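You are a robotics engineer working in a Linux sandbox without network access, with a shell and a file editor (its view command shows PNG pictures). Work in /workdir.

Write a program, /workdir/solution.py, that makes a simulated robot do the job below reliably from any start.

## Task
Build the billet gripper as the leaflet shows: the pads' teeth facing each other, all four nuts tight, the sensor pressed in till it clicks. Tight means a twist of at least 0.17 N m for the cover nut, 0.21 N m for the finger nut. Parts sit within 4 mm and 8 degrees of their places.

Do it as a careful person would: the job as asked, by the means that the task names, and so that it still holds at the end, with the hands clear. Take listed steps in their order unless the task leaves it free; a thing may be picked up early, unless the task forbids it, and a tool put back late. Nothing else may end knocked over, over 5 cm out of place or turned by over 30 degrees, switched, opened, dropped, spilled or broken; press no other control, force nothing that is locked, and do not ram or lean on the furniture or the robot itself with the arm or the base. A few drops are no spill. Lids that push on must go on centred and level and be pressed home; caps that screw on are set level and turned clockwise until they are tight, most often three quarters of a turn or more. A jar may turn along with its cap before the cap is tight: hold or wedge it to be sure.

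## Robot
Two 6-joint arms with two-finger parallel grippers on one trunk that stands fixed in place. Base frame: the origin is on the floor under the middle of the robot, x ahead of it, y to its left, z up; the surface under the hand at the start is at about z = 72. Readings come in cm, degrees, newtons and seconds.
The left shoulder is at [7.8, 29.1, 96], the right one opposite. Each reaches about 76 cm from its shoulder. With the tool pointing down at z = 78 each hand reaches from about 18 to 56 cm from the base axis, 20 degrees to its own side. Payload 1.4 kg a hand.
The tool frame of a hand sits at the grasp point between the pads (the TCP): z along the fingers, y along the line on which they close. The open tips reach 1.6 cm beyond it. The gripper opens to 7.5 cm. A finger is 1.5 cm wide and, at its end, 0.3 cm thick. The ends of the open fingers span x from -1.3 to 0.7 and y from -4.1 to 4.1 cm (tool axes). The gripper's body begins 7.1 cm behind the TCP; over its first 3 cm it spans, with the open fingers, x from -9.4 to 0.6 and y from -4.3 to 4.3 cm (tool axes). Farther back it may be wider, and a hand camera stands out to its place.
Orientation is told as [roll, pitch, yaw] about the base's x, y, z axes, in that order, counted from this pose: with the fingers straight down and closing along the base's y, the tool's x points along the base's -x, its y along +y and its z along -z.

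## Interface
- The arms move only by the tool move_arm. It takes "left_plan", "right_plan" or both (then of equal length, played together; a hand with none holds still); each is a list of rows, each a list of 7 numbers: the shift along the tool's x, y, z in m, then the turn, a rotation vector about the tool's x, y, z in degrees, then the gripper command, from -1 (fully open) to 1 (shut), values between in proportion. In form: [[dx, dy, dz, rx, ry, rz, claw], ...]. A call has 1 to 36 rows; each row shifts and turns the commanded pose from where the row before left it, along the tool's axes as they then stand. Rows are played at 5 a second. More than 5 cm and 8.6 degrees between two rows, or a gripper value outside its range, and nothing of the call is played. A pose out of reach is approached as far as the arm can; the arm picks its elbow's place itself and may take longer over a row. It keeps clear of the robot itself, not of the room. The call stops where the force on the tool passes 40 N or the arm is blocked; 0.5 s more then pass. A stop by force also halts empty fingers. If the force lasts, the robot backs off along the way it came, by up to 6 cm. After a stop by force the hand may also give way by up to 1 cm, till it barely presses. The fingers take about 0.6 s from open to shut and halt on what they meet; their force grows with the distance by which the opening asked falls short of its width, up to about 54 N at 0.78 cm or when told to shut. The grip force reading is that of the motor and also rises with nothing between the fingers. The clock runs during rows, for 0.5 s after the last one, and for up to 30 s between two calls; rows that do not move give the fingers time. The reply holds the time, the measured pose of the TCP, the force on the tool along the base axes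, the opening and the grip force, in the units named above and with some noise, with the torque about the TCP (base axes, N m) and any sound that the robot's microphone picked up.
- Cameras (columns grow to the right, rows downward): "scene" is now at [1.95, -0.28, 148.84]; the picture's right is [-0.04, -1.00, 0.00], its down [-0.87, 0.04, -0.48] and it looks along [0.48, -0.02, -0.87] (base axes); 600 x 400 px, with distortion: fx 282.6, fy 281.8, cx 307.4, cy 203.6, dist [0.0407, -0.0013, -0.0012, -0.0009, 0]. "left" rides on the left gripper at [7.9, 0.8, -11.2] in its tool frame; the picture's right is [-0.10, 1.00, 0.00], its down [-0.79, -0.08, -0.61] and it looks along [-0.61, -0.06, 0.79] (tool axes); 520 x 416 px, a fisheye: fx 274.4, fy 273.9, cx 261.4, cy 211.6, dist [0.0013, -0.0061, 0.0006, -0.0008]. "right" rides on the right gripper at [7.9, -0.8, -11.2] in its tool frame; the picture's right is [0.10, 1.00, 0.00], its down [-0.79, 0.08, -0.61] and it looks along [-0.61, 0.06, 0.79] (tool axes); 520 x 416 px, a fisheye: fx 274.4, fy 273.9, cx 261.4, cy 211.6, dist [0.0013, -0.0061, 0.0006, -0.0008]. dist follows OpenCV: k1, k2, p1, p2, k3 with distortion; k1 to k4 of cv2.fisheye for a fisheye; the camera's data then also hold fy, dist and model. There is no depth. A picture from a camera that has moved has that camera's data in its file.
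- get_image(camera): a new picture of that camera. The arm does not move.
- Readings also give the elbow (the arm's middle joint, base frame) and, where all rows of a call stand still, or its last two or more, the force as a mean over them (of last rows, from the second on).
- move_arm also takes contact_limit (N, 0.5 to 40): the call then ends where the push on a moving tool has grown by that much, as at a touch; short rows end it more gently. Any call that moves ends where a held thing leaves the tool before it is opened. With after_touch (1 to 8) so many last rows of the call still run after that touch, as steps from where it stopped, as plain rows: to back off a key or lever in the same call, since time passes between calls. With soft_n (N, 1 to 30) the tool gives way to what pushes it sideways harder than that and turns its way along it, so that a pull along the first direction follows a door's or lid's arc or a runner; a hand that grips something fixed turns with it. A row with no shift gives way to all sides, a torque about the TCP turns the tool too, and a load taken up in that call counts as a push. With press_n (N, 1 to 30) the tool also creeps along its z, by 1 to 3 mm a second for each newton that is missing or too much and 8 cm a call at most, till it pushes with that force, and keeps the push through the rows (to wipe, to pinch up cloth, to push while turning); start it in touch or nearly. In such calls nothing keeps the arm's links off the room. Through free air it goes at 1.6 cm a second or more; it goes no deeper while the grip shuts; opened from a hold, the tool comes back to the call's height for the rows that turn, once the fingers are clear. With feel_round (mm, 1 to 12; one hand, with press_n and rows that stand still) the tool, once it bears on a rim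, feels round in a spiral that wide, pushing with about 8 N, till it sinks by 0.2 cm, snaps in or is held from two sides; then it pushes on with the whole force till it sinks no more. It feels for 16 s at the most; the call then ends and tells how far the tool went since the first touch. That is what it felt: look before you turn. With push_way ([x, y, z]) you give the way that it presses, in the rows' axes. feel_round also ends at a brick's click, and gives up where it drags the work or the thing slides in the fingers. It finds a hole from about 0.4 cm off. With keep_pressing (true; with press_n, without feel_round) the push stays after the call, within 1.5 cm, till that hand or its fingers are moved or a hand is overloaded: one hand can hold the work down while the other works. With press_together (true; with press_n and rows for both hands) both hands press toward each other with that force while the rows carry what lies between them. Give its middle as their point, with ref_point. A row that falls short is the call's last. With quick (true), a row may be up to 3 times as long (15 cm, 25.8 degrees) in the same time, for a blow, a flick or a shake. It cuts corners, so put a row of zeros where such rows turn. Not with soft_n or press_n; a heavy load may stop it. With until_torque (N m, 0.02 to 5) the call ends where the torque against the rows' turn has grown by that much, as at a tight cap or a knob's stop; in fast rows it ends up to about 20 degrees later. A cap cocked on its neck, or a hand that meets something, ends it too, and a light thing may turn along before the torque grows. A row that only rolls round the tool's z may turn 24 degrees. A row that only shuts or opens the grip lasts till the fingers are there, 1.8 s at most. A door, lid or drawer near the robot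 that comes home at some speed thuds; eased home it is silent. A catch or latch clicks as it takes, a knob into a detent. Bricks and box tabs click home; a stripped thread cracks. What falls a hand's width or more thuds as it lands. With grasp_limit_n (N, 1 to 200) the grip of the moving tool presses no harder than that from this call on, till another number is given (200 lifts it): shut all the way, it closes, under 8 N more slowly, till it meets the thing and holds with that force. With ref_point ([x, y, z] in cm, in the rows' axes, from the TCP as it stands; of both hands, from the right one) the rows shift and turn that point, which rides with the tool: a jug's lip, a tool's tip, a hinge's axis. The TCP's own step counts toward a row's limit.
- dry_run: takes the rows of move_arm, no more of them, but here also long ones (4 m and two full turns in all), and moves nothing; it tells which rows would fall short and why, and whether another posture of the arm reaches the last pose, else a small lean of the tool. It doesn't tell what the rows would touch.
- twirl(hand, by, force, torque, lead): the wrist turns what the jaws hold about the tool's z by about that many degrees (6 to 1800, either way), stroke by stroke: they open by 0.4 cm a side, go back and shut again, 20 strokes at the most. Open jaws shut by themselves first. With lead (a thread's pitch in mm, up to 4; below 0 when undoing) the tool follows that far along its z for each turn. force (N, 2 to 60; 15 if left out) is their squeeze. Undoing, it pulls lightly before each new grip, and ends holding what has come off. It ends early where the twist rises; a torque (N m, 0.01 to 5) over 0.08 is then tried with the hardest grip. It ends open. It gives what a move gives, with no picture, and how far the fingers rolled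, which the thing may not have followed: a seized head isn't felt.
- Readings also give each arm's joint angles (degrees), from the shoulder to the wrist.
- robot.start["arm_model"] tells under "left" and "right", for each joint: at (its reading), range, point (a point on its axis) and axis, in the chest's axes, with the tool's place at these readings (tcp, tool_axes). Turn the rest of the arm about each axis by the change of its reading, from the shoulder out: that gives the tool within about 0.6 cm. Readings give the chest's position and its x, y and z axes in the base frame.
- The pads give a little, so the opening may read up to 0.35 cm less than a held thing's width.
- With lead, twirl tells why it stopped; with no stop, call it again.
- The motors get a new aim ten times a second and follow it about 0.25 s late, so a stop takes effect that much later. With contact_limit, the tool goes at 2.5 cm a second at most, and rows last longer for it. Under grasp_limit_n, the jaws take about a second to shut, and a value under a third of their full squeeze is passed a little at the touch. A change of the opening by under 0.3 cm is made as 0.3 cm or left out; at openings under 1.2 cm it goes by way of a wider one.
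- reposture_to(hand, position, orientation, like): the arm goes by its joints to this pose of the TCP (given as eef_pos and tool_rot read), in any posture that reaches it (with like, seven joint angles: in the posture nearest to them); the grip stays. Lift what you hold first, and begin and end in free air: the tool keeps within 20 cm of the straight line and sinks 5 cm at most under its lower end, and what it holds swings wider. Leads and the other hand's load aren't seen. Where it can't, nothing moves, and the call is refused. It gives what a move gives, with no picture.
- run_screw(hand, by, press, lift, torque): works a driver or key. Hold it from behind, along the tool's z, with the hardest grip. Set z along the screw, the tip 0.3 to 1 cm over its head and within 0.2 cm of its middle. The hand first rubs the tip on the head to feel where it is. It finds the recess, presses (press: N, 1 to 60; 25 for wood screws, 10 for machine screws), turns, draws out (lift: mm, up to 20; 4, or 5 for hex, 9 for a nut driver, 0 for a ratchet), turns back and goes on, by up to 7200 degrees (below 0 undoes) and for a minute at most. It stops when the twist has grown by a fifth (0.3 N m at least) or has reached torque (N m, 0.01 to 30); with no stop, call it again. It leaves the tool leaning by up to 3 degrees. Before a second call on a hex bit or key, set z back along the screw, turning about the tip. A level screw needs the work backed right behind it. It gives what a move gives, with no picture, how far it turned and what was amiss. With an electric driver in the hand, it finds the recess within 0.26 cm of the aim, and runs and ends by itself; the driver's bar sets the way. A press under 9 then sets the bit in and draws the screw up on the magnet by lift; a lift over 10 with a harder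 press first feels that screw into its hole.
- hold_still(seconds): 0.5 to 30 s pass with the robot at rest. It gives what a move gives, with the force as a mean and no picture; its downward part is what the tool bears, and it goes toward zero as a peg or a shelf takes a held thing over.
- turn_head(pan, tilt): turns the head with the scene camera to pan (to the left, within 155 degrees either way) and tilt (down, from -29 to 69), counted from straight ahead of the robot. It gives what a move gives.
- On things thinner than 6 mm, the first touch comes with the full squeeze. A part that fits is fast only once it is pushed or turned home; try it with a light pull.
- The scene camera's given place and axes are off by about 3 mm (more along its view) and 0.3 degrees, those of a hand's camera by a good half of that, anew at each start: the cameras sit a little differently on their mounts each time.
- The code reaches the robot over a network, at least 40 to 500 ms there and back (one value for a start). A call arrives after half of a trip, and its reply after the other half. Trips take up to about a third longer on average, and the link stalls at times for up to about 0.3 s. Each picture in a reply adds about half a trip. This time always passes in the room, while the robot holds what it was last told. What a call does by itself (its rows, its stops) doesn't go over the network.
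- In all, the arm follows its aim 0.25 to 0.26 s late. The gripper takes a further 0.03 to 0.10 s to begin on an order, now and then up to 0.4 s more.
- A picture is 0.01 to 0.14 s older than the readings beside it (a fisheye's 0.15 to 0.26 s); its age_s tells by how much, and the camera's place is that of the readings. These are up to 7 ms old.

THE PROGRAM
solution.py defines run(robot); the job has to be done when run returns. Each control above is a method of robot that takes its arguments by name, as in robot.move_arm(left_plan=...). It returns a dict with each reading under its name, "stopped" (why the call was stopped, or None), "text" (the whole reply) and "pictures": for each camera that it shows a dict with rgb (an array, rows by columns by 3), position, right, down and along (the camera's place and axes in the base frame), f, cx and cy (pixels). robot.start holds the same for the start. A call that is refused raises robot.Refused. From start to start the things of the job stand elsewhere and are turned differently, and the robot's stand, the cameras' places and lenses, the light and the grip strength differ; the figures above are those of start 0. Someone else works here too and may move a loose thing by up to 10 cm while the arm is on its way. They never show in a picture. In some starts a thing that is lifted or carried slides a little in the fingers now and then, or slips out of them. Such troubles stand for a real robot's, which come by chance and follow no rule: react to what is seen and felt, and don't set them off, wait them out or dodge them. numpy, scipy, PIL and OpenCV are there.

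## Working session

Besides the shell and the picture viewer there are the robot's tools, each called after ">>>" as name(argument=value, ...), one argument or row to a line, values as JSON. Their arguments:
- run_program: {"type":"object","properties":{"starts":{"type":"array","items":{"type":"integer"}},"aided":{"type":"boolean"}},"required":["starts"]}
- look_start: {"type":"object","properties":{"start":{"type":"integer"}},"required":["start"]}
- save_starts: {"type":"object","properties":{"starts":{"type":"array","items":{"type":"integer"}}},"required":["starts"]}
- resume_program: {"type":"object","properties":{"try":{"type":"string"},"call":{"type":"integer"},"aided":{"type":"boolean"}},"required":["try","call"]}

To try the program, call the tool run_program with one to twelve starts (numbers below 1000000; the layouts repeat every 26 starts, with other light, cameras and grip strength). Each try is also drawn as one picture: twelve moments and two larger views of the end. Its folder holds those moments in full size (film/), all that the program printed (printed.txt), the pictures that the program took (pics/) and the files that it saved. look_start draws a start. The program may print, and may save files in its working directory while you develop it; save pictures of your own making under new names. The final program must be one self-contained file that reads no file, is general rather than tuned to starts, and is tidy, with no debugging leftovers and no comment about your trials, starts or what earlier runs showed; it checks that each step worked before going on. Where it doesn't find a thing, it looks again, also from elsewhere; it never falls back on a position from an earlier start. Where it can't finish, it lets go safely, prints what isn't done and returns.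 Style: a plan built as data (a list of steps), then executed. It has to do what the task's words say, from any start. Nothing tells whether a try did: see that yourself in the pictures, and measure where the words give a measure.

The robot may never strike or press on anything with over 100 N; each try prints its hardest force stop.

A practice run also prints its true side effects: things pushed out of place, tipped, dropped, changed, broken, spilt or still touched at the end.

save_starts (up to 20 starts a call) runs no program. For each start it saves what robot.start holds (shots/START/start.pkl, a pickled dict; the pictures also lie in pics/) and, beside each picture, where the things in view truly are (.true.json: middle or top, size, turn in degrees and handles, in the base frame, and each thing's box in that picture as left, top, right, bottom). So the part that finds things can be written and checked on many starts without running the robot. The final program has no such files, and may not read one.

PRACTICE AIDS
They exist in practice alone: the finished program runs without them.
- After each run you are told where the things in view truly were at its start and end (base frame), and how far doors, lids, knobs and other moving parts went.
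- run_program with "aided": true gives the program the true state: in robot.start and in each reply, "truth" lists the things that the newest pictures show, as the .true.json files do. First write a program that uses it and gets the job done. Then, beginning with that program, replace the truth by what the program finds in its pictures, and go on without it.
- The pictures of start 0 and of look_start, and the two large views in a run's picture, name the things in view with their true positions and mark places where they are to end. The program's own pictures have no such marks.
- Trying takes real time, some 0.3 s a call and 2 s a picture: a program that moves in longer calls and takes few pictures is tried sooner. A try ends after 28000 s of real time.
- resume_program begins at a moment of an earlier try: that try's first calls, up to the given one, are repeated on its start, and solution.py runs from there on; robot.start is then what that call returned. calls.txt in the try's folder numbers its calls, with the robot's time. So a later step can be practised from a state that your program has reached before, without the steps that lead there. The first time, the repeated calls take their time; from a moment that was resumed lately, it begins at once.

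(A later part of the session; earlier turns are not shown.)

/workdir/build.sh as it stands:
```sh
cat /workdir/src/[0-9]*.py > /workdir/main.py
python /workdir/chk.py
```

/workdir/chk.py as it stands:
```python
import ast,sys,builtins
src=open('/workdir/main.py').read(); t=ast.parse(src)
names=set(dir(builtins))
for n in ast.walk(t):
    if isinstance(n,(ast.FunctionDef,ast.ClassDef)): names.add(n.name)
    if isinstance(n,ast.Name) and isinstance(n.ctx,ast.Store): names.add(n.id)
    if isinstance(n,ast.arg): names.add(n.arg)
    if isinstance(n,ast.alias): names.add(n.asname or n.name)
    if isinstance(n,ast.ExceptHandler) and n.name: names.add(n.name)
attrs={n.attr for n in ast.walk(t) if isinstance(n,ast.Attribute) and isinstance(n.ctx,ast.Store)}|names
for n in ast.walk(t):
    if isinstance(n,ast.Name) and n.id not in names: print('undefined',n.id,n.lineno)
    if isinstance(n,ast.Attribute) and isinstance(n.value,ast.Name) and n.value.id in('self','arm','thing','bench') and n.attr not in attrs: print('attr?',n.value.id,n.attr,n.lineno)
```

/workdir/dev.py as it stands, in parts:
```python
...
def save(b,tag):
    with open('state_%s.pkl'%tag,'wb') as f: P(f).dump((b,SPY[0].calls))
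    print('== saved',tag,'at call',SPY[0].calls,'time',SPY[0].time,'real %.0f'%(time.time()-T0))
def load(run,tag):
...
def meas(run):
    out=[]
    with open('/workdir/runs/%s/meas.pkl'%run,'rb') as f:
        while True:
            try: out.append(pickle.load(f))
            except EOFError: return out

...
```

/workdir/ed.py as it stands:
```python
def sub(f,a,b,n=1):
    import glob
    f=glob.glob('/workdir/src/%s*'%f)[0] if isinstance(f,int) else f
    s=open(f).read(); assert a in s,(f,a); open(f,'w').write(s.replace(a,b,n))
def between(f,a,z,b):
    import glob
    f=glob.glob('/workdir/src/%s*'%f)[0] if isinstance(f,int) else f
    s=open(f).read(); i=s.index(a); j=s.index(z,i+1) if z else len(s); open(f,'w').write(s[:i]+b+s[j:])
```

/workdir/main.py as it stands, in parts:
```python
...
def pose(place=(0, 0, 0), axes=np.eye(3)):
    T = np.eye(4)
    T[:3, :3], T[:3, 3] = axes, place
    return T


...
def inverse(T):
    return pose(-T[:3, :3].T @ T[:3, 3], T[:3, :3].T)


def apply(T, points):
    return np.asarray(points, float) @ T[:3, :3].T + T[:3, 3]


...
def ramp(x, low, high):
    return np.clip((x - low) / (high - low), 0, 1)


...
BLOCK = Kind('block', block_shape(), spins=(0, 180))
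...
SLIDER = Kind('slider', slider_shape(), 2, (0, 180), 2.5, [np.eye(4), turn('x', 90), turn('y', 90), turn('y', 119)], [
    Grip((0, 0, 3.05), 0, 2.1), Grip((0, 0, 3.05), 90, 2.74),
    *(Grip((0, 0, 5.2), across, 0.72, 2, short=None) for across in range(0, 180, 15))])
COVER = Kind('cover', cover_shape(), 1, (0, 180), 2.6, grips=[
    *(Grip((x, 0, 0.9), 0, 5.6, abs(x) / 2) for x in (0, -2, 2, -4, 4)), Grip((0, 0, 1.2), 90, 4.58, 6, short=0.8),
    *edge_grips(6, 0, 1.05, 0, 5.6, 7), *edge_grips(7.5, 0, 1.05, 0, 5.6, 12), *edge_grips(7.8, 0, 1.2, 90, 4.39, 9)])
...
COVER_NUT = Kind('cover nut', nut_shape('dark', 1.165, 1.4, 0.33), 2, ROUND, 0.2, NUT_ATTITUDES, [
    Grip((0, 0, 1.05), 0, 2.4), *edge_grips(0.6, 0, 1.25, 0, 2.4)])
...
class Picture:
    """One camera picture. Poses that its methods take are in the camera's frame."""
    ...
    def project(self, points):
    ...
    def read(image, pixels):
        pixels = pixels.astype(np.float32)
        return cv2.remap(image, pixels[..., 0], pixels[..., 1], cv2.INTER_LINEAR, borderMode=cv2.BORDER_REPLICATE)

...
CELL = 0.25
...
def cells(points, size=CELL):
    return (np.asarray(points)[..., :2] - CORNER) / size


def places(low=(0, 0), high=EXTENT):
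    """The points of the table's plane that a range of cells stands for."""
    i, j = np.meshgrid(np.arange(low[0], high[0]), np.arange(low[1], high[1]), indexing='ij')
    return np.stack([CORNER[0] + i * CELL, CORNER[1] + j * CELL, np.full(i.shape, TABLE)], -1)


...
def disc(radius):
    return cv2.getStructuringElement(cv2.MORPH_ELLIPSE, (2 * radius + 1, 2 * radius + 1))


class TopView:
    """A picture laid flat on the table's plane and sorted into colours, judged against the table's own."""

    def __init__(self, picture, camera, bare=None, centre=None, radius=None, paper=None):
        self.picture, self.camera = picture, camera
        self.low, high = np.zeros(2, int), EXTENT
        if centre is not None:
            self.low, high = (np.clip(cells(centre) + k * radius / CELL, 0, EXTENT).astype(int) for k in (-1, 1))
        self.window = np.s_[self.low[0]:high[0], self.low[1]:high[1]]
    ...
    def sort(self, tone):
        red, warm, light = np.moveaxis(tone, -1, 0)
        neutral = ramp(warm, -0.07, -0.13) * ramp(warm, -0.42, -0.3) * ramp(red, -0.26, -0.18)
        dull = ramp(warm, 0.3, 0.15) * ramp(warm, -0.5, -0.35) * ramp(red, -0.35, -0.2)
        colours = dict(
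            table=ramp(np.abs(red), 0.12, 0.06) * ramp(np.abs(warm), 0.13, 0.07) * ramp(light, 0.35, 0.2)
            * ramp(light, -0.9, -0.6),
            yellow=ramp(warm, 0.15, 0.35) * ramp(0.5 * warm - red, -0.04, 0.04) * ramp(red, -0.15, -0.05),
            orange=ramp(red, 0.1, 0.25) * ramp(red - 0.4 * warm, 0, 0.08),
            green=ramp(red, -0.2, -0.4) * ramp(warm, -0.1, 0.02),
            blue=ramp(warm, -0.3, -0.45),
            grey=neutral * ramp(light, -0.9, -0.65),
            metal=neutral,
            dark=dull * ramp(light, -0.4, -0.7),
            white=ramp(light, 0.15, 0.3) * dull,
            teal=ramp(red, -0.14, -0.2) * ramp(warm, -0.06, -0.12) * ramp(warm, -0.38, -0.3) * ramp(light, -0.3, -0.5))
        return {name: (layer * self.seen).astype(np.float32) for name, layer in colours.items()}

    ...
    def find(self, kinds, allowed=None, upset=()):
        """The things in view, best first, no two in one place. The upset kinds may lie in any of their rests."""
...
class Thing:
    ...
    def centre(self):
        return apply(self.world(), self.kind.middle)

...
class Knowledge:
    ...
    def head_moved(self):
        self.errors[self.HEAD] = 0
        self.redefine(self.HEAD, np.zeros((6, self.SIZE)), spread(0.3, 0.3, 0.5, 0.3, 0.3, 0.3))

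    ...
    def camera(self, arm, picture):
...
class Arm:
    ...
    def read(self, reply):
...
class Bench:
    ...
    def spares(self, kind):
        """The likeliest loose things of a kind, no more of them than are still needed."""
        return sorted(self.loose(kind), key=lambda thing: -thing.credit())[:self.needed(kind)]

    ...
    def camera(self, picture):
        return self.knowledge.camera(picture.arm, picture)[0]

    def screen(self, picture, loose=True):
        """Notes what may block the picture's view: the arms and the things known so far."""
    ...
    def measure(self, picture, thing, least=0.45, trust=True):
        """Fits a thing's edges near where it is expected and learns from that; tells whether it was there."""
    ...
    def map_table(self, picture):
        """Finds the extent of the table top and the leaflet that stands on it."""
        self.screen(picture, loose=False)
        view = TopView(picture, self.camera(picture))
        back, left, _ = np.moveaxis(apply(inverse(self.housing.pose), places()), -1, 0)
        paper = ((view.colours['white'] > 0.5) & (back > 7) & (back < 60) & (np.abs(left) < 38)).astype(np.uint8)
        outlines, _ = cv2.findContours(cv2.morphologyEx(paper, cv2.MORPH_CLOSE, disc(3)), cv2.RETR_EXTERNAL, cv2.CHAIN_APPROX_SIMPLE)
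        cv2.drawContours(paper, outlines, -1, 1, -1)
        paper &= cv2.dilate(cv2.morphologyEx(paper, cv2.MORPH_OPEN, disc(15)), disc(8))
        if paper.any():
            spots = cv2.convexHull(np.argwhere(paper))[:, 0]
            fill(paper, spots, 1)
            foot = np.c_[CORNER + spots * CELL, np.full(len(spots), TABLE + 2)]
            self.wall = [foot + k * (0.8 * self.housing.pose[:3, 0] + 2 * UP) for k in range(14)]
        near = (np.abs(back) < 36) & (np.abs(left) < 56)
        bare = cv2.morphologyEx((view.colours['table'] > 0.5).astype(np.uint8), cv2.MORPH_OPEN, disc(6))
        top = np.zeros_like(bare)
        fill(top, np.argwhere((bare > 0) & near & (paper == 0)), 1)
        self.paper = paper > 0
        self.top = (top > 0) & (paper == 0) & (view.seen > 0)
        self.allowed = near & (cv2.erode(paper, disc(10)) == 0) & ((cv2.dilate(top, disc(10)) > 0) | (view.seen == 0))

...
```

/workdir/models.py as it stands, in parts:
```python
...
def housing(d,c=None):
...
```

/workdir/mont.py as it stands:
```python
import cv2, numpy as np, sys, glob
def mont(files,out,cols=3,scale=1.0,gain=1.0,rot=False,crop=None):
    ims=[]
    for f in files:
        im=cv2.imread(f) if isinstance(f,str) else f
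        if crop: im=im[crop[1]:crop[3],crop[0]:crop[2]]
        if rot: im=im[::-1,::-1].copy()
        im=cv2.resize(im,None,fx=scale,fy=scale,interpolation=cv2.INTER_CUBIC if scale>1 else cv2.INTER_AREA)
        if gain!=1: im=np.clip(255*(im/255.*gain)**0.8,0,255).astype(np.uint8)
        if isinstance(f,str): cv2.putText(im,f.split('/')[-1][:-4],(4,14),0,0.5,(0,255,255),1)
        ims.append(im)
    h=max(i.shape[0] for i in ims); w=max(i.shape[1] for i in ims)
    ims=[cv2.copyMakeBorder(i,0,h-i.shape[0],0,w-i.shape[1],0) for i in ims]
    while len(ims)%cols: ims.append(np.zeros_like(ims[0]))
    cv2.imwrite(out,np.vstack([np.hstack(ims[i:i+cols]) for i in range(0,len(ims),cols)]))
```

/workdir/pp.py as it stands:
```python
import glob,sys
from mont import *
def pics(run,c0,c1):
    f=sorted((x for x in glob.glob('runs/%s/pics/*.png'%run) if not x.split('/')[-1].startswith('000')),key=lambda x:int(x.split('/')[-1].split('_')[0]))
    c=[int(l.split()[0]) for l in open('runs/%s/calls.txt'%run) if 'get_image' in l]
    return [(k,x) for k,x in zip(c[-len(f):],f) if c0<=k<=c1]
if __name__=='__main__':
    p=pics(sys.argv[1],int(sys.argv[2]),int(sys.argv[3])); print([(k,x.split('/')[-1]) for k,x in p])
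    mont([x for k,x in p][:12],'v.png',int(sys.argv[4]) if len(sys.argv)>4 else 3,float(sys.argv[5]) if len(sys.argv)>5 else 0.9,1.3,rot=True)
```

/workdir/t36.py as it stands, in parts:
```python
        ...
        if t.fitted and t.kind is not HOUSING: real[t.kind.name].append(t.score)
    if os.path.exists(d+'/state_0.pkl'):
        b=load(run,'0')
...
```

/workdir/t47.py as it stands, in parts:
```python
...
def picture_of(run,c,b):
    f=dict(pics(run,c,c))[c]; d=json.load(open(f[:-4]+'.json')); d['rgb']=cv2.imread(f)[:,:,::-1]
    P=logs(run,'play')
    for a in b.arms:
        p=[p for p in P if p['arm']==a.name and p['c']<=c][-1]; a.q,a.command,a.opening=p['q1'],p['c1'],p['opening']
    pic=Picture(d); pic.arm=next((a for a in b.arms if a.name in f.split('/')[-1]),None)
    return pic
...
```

View /workdir/v.png

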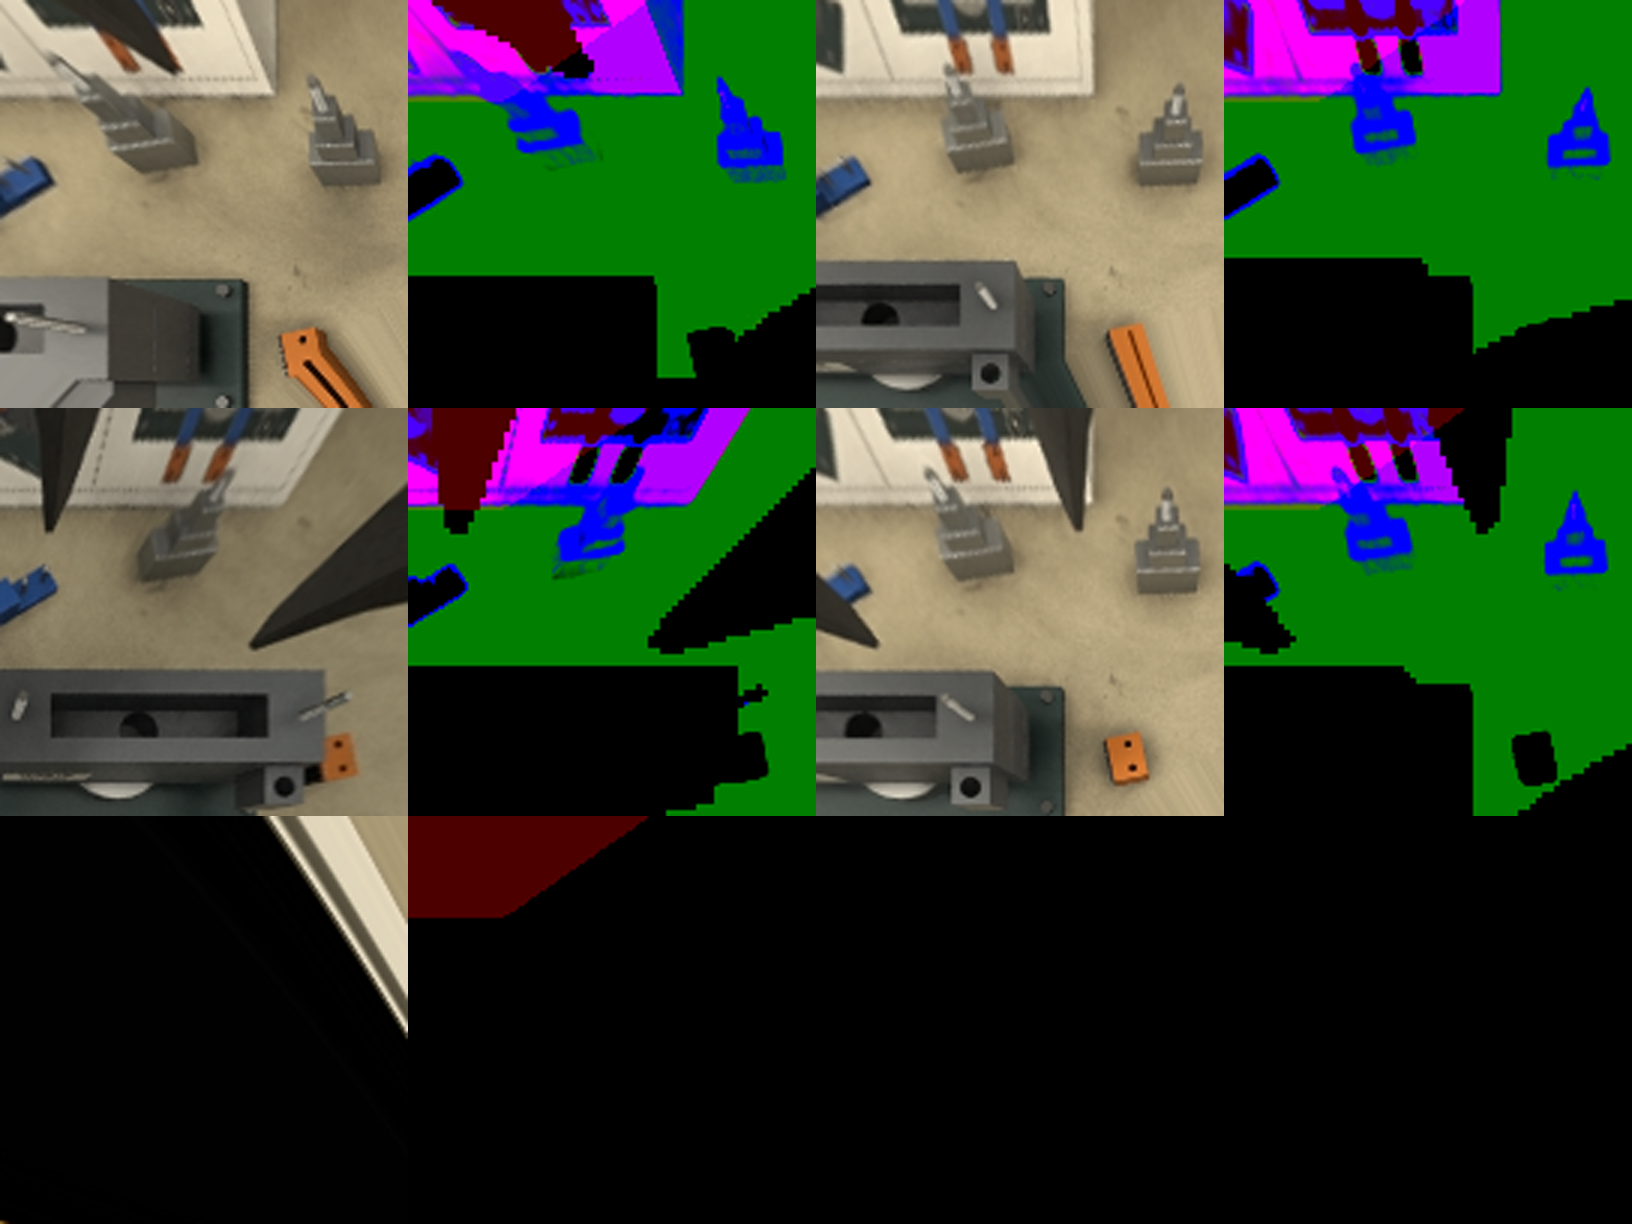

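```bash
cd /workdir; cat > t48.py <<'EOF'
from t47 import *
main.trace=lambda *a:None
ims=[]
keep={}
_sort=TopView.sort
def sort(self,tone): self.tone=tone; return _sort(self,tone)
TopView.sort=sort
run='078_start107'
for c in (49,53):
    b=load(run,'0'); p=picture_of(run,c,b); b.measure(p,b.housing); b.screen(p,loose=False)
    v=TopView(p,b.camera(p),b.top,np.array([71,-7,72.]),14,b.paper)
    rgb=p.read(p.rgb,p.project(apply(inverse(v.camera),v.places)))
    ims+=[rgb[::-1,::-1,::-1].astype(np.uint8)]+[cv2.applyColorMap(np.clip(128+v.tone[::-1,::-1,k]*s,0,255).astype(np.uint8),cv2.COLORMAP_JET) for k,s in ((0,640),(1,640),(2,160))]
    i,j=(cells(np.array([71.9,-1.2,72]))-v.low).astype(int)
    print(v.tone[i-9:i+9,j].T)
for r in ('078_start107','078_start100','078_start101','078_start102'):
    b=load(r,'0'); p=picture_of(r,11,b) if 0 else None
    f=sorted(glob.glob('runs/%s/pics/01*_scene.png'%r))[-1]; d=json.load(open(f[:-4]+'.json')); d['rgb']=cv2.imread(f)[:,:,::-1]; p=Picture(d); p.arm=None
    rgb=p.read(p.rgb,p.project(apply(inverse(b.camera(p)),places())))[:,:,::-1].astype(np.uint8).copy()
    cv2.drawContours(rgb,cv2.findContours(b.paper.astype(np.uint8),0,1)[0],-1,(0,0,255),1)
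    i,j=cells(b.housing.centre()).astype(int)
    ims.append(cv2.resize(cv2.getRectSubPix(rgb,(280,280),(float(j),float(i+70)))[::-1,::-1],(112*3,112*3)))
ims=[cv2.resize(i,(336,336),interpolation=cv2.INTER_CUBIC) for i in ims]
mont(ims,'v.png',4,1.2)
EOF
python t48.py
```

```text
[[ 0.01  0.01  0.01  0.01  0.01 -0.   -0.01 -0.03 -0.03 -0.03 -0.03 -0.03 -0.04 -0.05 -0.05 -0.04 -0.04 -0.04]
 [-0.   -0.   -0.   -0.01 -0.02 -0.02 -0.05 -0.08 -0.08 -0.09 -0.09 -0.09 -0.1  -0.12 -0.13 -0.1  -0.08 -0.08]
 [-0.13 -0.19 -0.25 -0.3  -0.39 -0.54 -0.61 -0.59 -0.55 -0.53 -0.52 -0.49 -0.42 -0.28 -0.26 -0.36 -0.44 -0.46]]
[[ 0.01  0.01  0.01  0.01  0.01  0.   -0.02 -0.04 -0.04 -0.04 -0.04 -0.05 -0.06 -0.07 -0.08 -0.09 -0.08 -0.07]
 [-0.   -0.   -0.01 -0.02 -0.04 -0.04 -0.07 -0.07 -0.06 -0.06 -0.07 -0.11 -0.14 -0.16 -0.17 -0.17 -0.17 -0.17]
 [-0.16 -0.2  -0.21 -0.25 -0.35 -0.57 -0.68 -0.66 -0.64 -0.63 -0.57 -0.42 -0.32 -0.44 -0.53 -0.55 -0.56 -0.58]]
```

View /workdir/v.png

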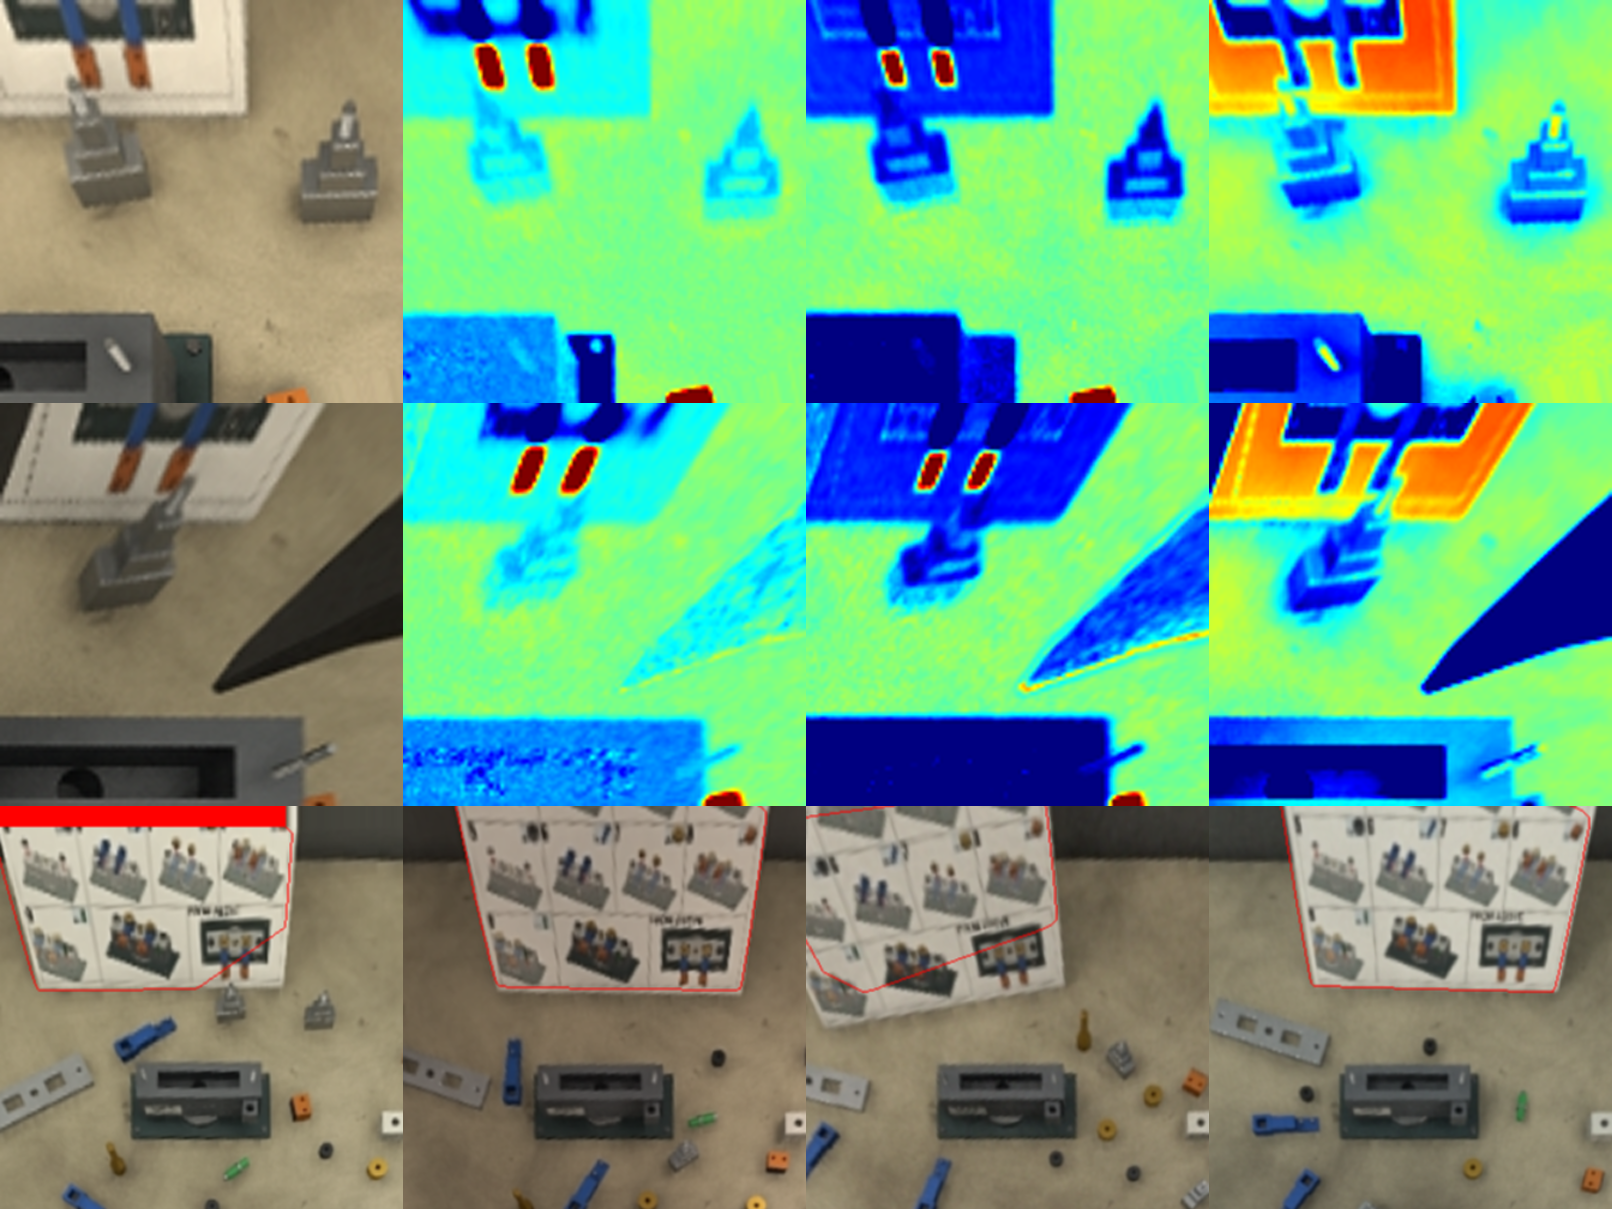

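```bash
cd /workdir; cat > t49.py <<'EOF'
# paper masks over many dev runs
from t47 import *
main.trace=lambda *a:None
ims=[]
runs=[r.split('/')[1] for r in sorted(glob.glob('runs/07[678]_start*')) if os.path.exists(r+'/state_0.pkl')]
for r in runs[:30]:
    b=load(r,'0')
    k,f=[(k,f) for k,f in pics(r,0,14) if 'scene' in f][-1]
    p=picture_of(r,k,b); b.screen(p,loose=False)
    old=b.paper.copy(); oldtop=b.top.copy()
    b.knowledge.head_moved(); b.measure(p,b.housing,0.3); b.map_table(p)
    rgb=p.read(p.rgb,p.project(apply(inverse(b.camera(p)),places())))[:,:,::-1].astype(np.uint8).copy()
    rgb=np.clip(rgb*(150/np.median(rgb[b.top])),0,255).astype(np.uint8)
    cv2.drawContours(rgb,cv2.findContours(old.astype(np.uint8),0,1)[0],-1,(255,0,0),1)
    cv2.drawContours(rgb,cv2.findContours(b.paper.astype(np.uint8),0,1)[0],-1,(0,0,255),2)
    i,j=cells(b.housing.centre()).astype(int)
    im=cv2.getRectSubPix(cv2.copyMakeBorder(rgb,0,100,0,0,0),(340,200),(float(j),float(i+90)))[::-1,::-1].copy(); cv2.putText(im,r[9:],(4,190),0,.6,(0,255,255),2); ims.append(im)
mont(ims,'v.png',5,1)
EOF
cat > e1.py <<'EOF'
from ed import *
between(6,"        paper = ((view.colours['white'] > 0.5)","        if paper.any():","""        behind = (back > 7) & (back < 60) & (np.abs(left) < 38)
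        paper = sheet(behind & (view.colours['white'] > 0.5))
        paper = sheet(behind & (view.colours['pale'] > 0.5) & (cv2.distanceTransform(1 - paper, cv2.DIST_L2, 5) < 14 / CELL) | (paper > 0))
""")
sub(3,"""class TopView:""",'''def sheet(mask):
    """The broad patches of a mask, with their holes filled."""
    mask = mask.astype(np.uint8)
    outlines, _ = cv2.findContours(cv2.morphologyEx(mask, cv2.MORPH_CLOSE, disc(3)), cv2.RETR_EXTERNAL, cv2.CHAIN_APPROX_SIMPLE)
    cv2.drawContours(mask, outlines, -1, 1, -1)
    return mask & cv2.dilate(cv2.morphologyEx(mask, cv2.MORPH_OPEN, disc(15)), disc(8))


class TopView:''')
sub(3,"""            white=ramp(light, 0.15, 0.3) * dull,
""","""            white=ramp(light, 0.15, 0.3) * dull,
            pale=ramp(light, -0.15, -0.05) * ramp(warm, -0.04, -0.08) * dull,
""")
EOF
cat ed.py; python e1.py; sed -n '/def map_table/,/def survey/p' src/6_*; sh build.sh; python t49.py
```

```text
def sub(f,a,b,n=1):
    import glob
    f=glob.glob('/workdir/src/%s*'%f)[0] if isinstance(f,int) else f
    s=open(f).read(); assert a in s,(f,a); open(f,'w').write(s.replace(a,b,n))
def between(f,a,z,b):
    import glob
    f=glob.glob('/workdir/src/%s*'%f)[0] if isinstance(f,int) else f
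    s=open(f).read(); i=s.index(a); j=s.index(z,i+1) if z else len(s); open(f,'w').write(s[:i]+b+s[j:])
    def map_table(self, picture):
        """Finds the extent of the table top and the leaflet that stands on it."""
        self.screen(picture, loose=False)
        view = TopView(picture, self.camera(picture))
        back, left, _ = np.moveaxis(apply(inverse(self.housing.pose), places()), -1, 0)
        behind = (back > 7) & (back < 60) & (np.abs(left) < 38)
        paper = sheet(behind & (view.colours['white'] > 0.5))
        paper = sheet(behind & (view.colours['pale'] > 0.5) & (cv2.distanceTransform(1 - paper, cv2.DIST_L2, 5) < 14 / CELL) | (paper > 0))
        if paper.any():
            spots = cv2.convexHull(np.argwhere(paper))[:, 0]
            fill(paper, spots, 1)
            foot = np.c_[CORNER + spots * CELL, np.full(len(spots), TABLE + 2)]
            self.wall = [foot + k * (0.8 * self.housing.pose[:3, 0] + 2 * UP) for k in range(14)]
        near = (np.abs(back) < 36) & (np.abs(left) < 56)
        bare = cv2.morphologyEx((view.colours['table'] > 0.5).astype(np.uint8), cv2.MORPH_OPEN, disc(6))
        top = np.zeros_like(bare)
        fill(top, np.argwhere((bare > 0) & near & (paper == 0)), 1)
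        self.paper = paper > 0
        self.top = (top > 0) & (paper == 0) & (view.seen > 0)
        self.allowed = near & (cv2.erode(paper, disc(10)) == 0) & ((cv2.dilate(top, disc(10)) > 0) | (view.seen == 0))

    def survey(self):
```

View /workdir/v.png

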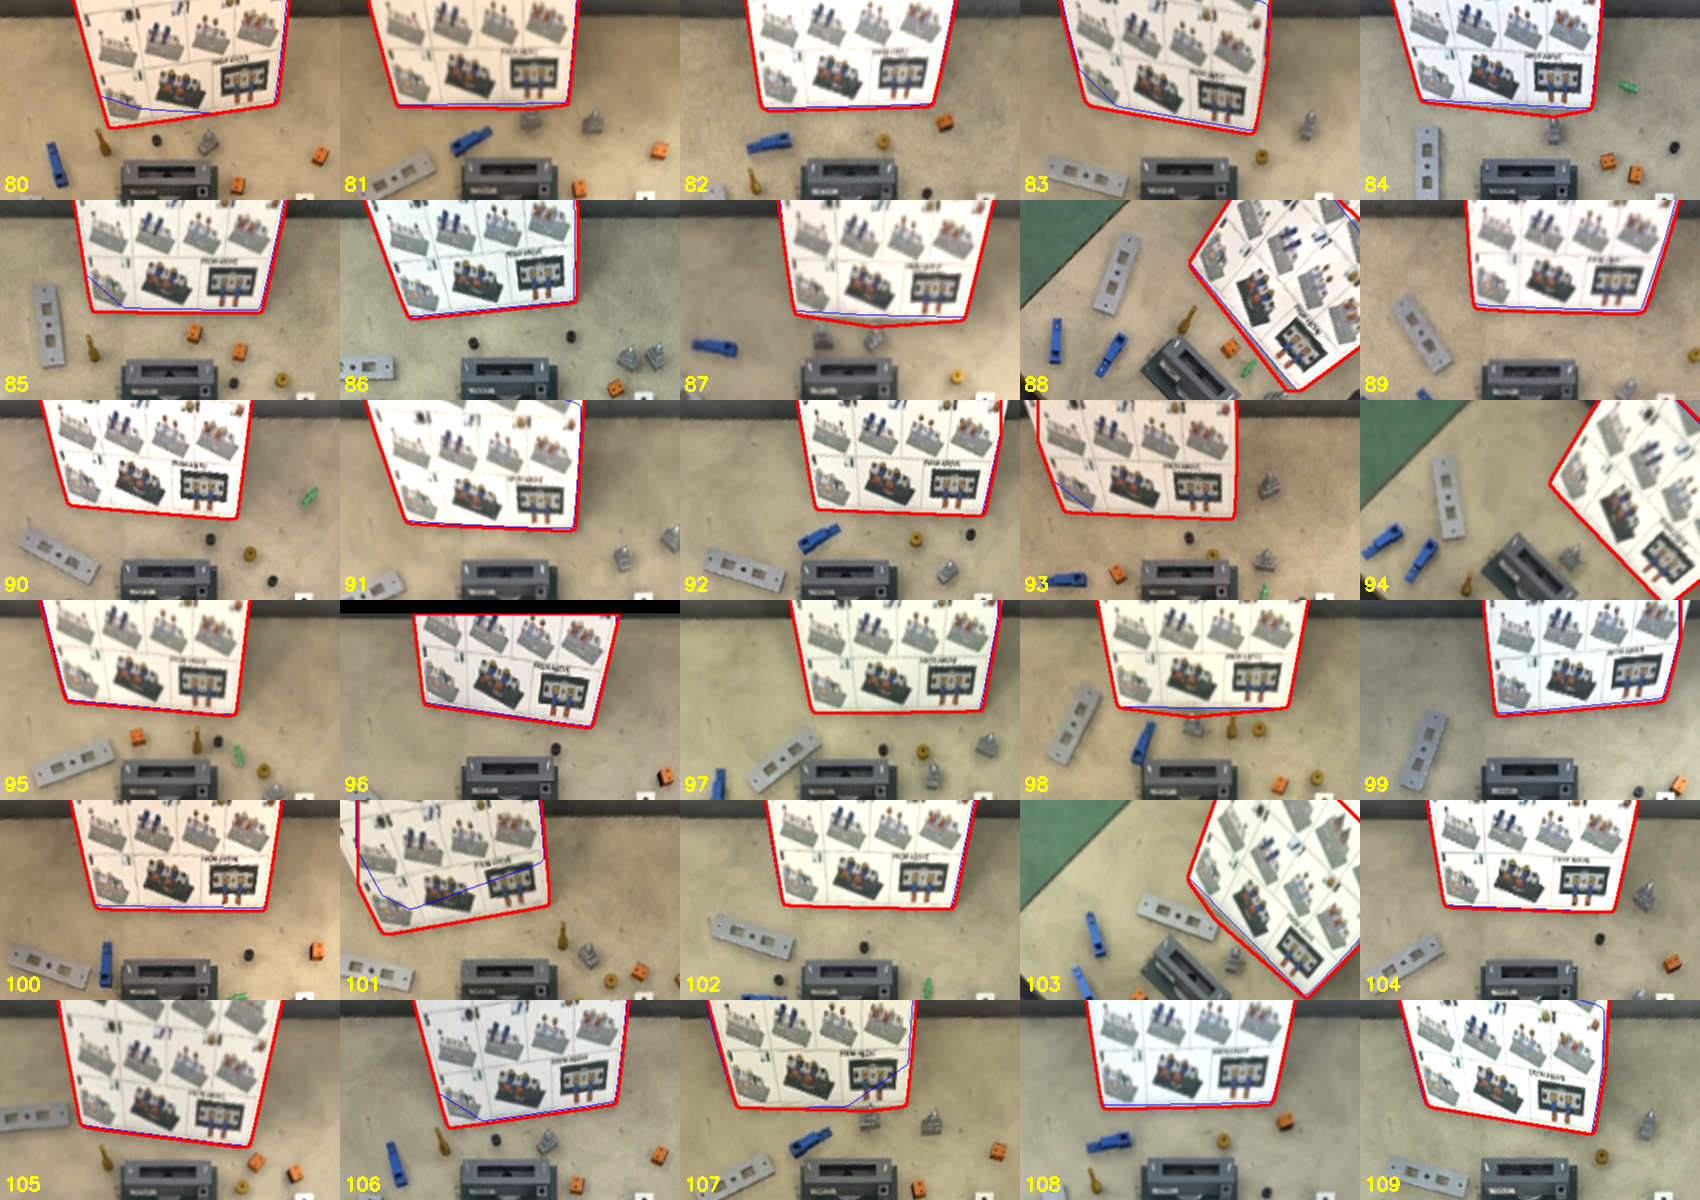

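```bash
cd /workdir; cat > e1.py <<'EOF'
from ed import *
sub(3,"""    return mask & cv2.dilate(cv2.morphologyEx(mask, cv2.MORPH_OPEN, disc(15)), disc(8))
""","""    mask &= cv2.dilate(cv2.morphologyEx(mask, cv2.MORPH_OPEN, disc(15)), disc(8))
    return cv2.morphologyEx(mask, cv2.MORPH_OPEN, disc(9))
""")
sub(6,"""        paper = sheet(behind & (view.colours['white'] > 0.5))
        paper = sheet(behind & (view.colours['pale'] > 0.5) & (cv2.distanceTransform(1 - paper, cv2.DIST_L2, 5) < 14 / CELL) | (paper > 0))
""","""        lit = cv2.distanceTransform(1 - sheet(behind & (view.colours['white'] > 0.5)), cv2.DIST_L2, 5) * CELL
        paper = sheet((lit == 0) | behind & (lit < 14) & (view.colours['pale'] > 0.5))
""")
EOF
python e1.py; sh build.sh; python t49.py
cat > t50.py <<'EOF'
# finder scores of the loose things in hand pictures, true and false, over dev runs
from t47 import *
import sys
main.trace=lambda *a:None
def cases():
    out=[]
    for r in [r.split('/')[1] for r in sorted(glob.glob('runs/07[678]_start*')) if os.path.exists(r+'/state_0.pkl')]:
        M=[m for m in meas(r) if m['kind']=='slider' and not m['held'] and m['quality']>0.5]
        b=load(r,'0'); seen=[]
        for m in M:
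            p=picture_of(r,m['c'],b); b2=load(r,'0'); p=picture_of(r,m['c'],b2); W=b2.camera(p)@m['T']
            if W[2,3]<73 and W[2,2]>.95 and np.linalg.norm(m['T'][:3,3])>18 and not any(np.linalg.norm(W[:3,3]-s)<3 for s in seen):
                seen.append(W[:3,3]); out.append((r,m['c'],m['T']))
    return out
if not os.path.exists('sl.pkl'): pickle.dump(cases(),open('sl.pkl','wb'))
C=pickle.load(open('sl.pkl','rb'))
r='078_start107'; C+=[(r,c,None) for c in (47,49,53,57)]
R=[]
for r,c,T in C:
    b=load(r,'0'); k=[k for k,f in pics(r,0,14) if 'scene' in f][-1]; p=picture_of(r,k,b); b.screen(p,loose=False); b.knowledge.head_moved(); b.measure(p,b.housing,0.3); b.map_table(p)
    hv=TopView(p,b.camera(p),b.top,None,None,b.paper); HF=hv.find([SLIDER,COVER,BLOCK,COVER_NUT],b.allowed)
    p=picture_of(r,c,b); 
    if np.linalg.norm(b.camera(p)[:3,3]-b.housing.centre())<38: b.measure(p,b.housing)
    b.screen(p,loose=False); cam=b.camera(p); W=(cam@T)[:3,3] if T is not None else np.array([72,-1.2,72.])
    v=TopView(p,cam,b.top,W,17,b.paper)
    F=[f for f in v.find([SLIDER,COVER,BLOCK,COVER_NUT],b.allowed&(np.linalg.norm((places()-W)[...,:2],axis=2)<14)) if f.kind is SLIDER and not b.paper[tuple(cells(f.pose[:3,3]).astype(int))]]
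    known=[t.centre()[:2] for t in b.spares(SLIDER)]+[W[:2]]
    t=[f for f in F if np.linalg.norm(f.pose[:2,3]-W[:2])<3]; fal=[f.score for f in F if min(np.linalg.norm(f.pose[:2,3]-k) for k in known)>3]
    HF=[f for f in HF if f.kind is SLIDER and not b.paper[tuple(cells(f.pose[:3,3]).astype(int))]]
    h=[f for f in HF if np.linalg.norm(f.pose[:2,3]-W[:2])<3]; hf=[f.score for f in HF if min(np.linalg.norm(f.pose[:2,3]-k) for k in known)>3]
    R.append((t[0].score if t else 0,np.linalg.norm(t[0].pose[:2,3]-W[:2]) if t else 9,max(fal+[0]),h[0].score if h else 0,np.linalg.norm(h[0].pose[:2,3]-W[:2]) if h else 9,max(hf+[0])))
    if R[-1][0]<.6 or R[-1][1]>.4 or R[-1][2]>.45 or R[-1][5]>.5: print(r,c,np.array(R[-1]))
R=np.array(R); print(len(R)); print(np.percentile(R,[5,25,50,75,95],axis=0)); np.save(sys.argv[1],R)
EOF
time python t50.py old
```

```text
076_start82 201 [0.76 0.03 0.49 0.58 0.92 0.  ]
077_start90 143 [0.55 0.02 0.43 0.56 0.27 0.42]
077_start94 91 [0.55 0.04 0.   0.   9.   0.  ]
078_start103 114 [0.69 0.05 0.46 0.73 0.4  0.39]
078_start107 47 [0.58 2.4  0.   0.65 1.1  0.33]
078_start107 49 [0.59 1.53 0.   0.65 1.1  0.33]
078_start107 53 [0.56 0.67 0.   0.65 1.1  0.33]
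078_start107 57 [0.63 1.73 0.   0.65 1.1  0.33]
73
[[0.59 0.01 0.   0.   0.1  0.  ]
 [0.7  0.02 0.   0.59 0.19 0.31]
 [0.73 0.03 0.   0.66 0.25 0.34]
 [0.75 0.05 0.   0.72 0.76 0.35]
 [0.8  0.45 0.39 0.78 9.   0.39]]
real	5m49.201s
user	6m17.070s
sys	0m2.460s
```

View /workdir/v.png

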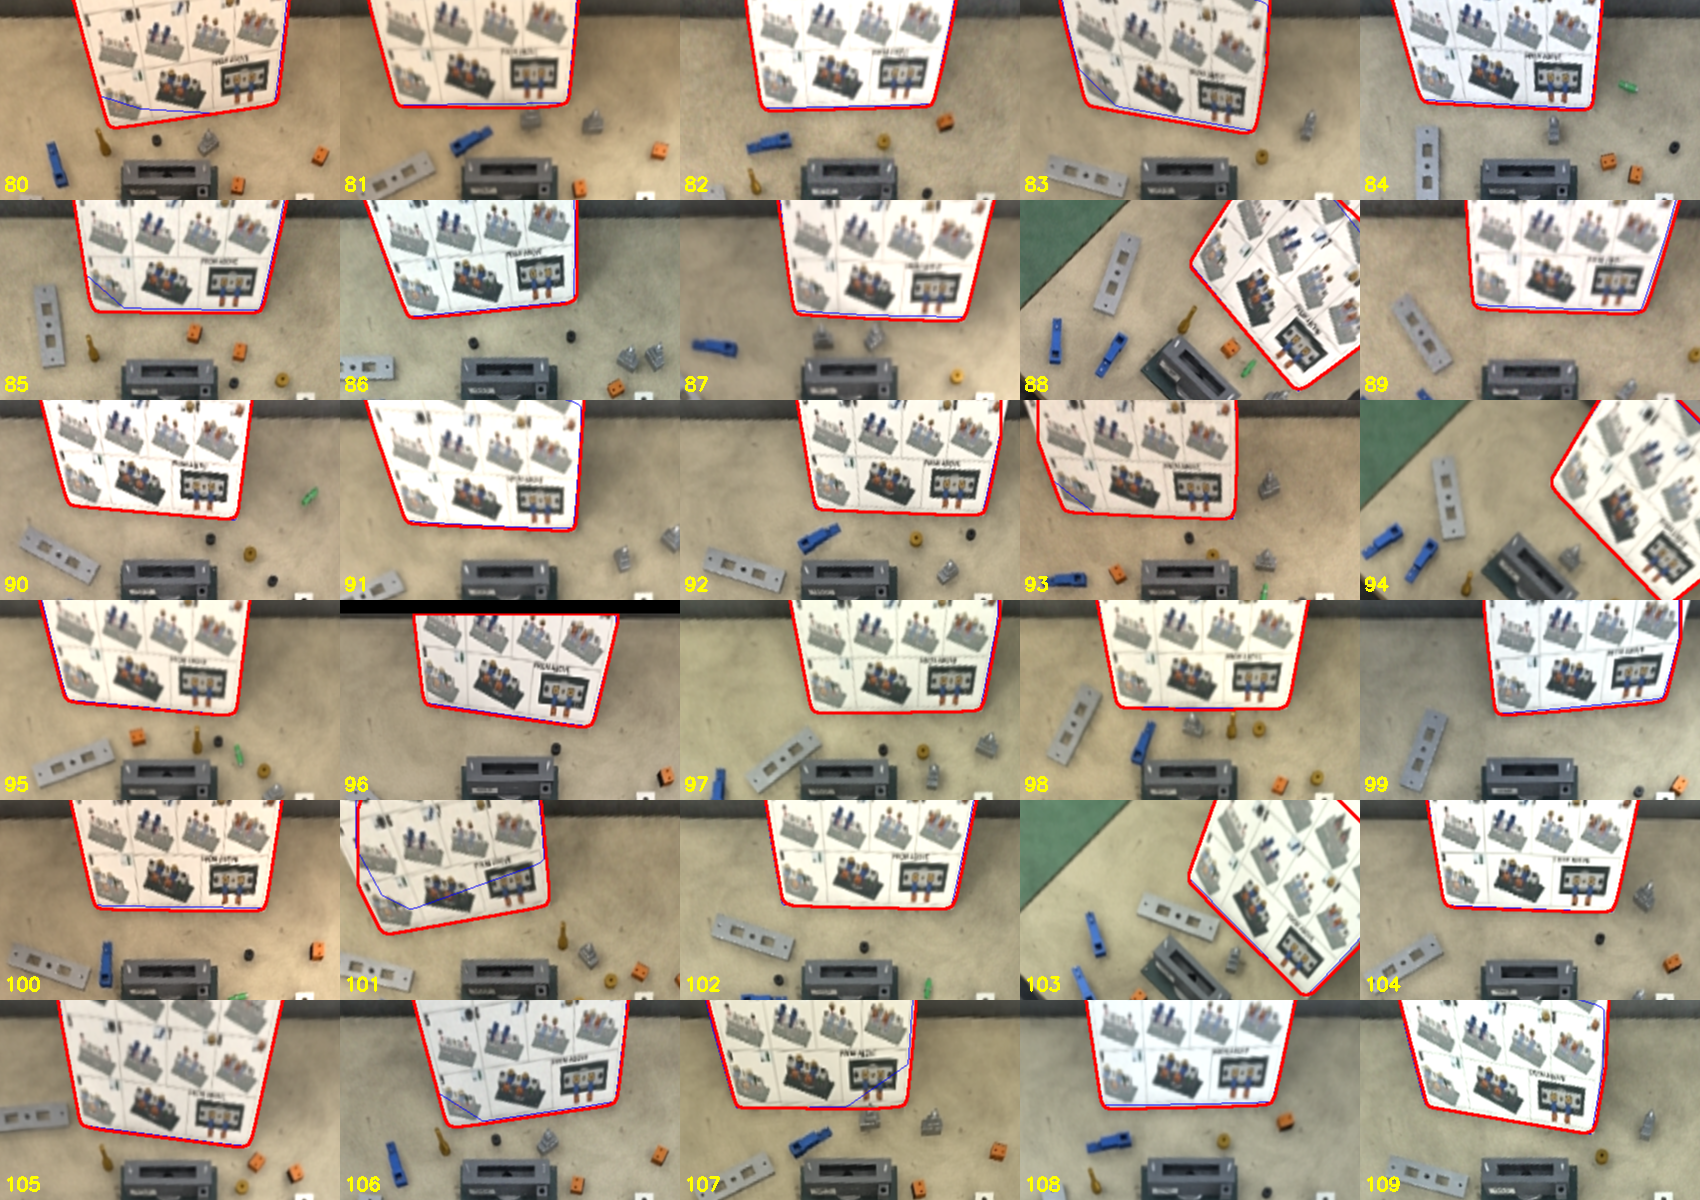

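```bash
cd /workdir; cat > e1.py <<'EOF'
from ed import *
sub(3,"""        dull = ramp(""","""        mirroring = ramp(warm, -0.03, -0.06) * ramp(warm, -0.2, -0.13) * ramp(red, 0.01, -0.015) * ramp(light, -0.3, -0.45)
        dull = ramp(""")
sub(3,"""            grey=neutral * ramp(light, -0.9, -0.65),""","""            grey=np.maximum(neutral, mirroring) * ramp(light, -0.9, -0.65),""")
EOF
python e1.py; sh build.sh; time python t50.py new; python -c "
import numpy as np
np.set_printoptions(precision=2,suppress=True)
a,b=np.load('old.npy'),np.load('new.npy'); print(np.percentile(b-a,[0,5,25,50,75,95,100],axis=0))"
```

```text
076_start82 201 [0.76 0.03 0.5  0.62 0.19 0.  ]
077_start90 143 [0.6  0.02 0.43 0.61 0.37 0.42]
077_start94 91 [0.56 0.03 0.   0.   9.   0.  ]
078_start103 114 [0.76 0.06 0.5  0.77 0.41 0.39]
73
[[0.73 0.01 0.   0.   0.09 0.  ]
 [0.77 0.02 0.   0.64 0.19 0.31]
 [0.78 0.04 0.   0.7  0.25 0.34]
 [0.8  0.05 0.   0.75 0.36 0.35]
 [0.83 0.12 0.42 0.8  9.   0.39]]
[[-0.   -2.03 -0.07 -0.01 -1.03 -0.02]
 [ 0.   -0.25  0.   -0.   -0.81 -0.  ]
 [ 0.02 -0.    0.    0.01 -0.01 -0.  ]
 [ 0.05  0.    0.    0.03  0.    0.  ]
 [ 0.08  0.01  0.    0.05  0.01  0.  ]
 [ 0.16  0.01  0.    0.07  0.1   0.01]
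 [ 0.24  0.05  0.33  0.1   0.23  0.02]]
real	5m38.556s
user	6m5.225s
sys	0m1.207s
```

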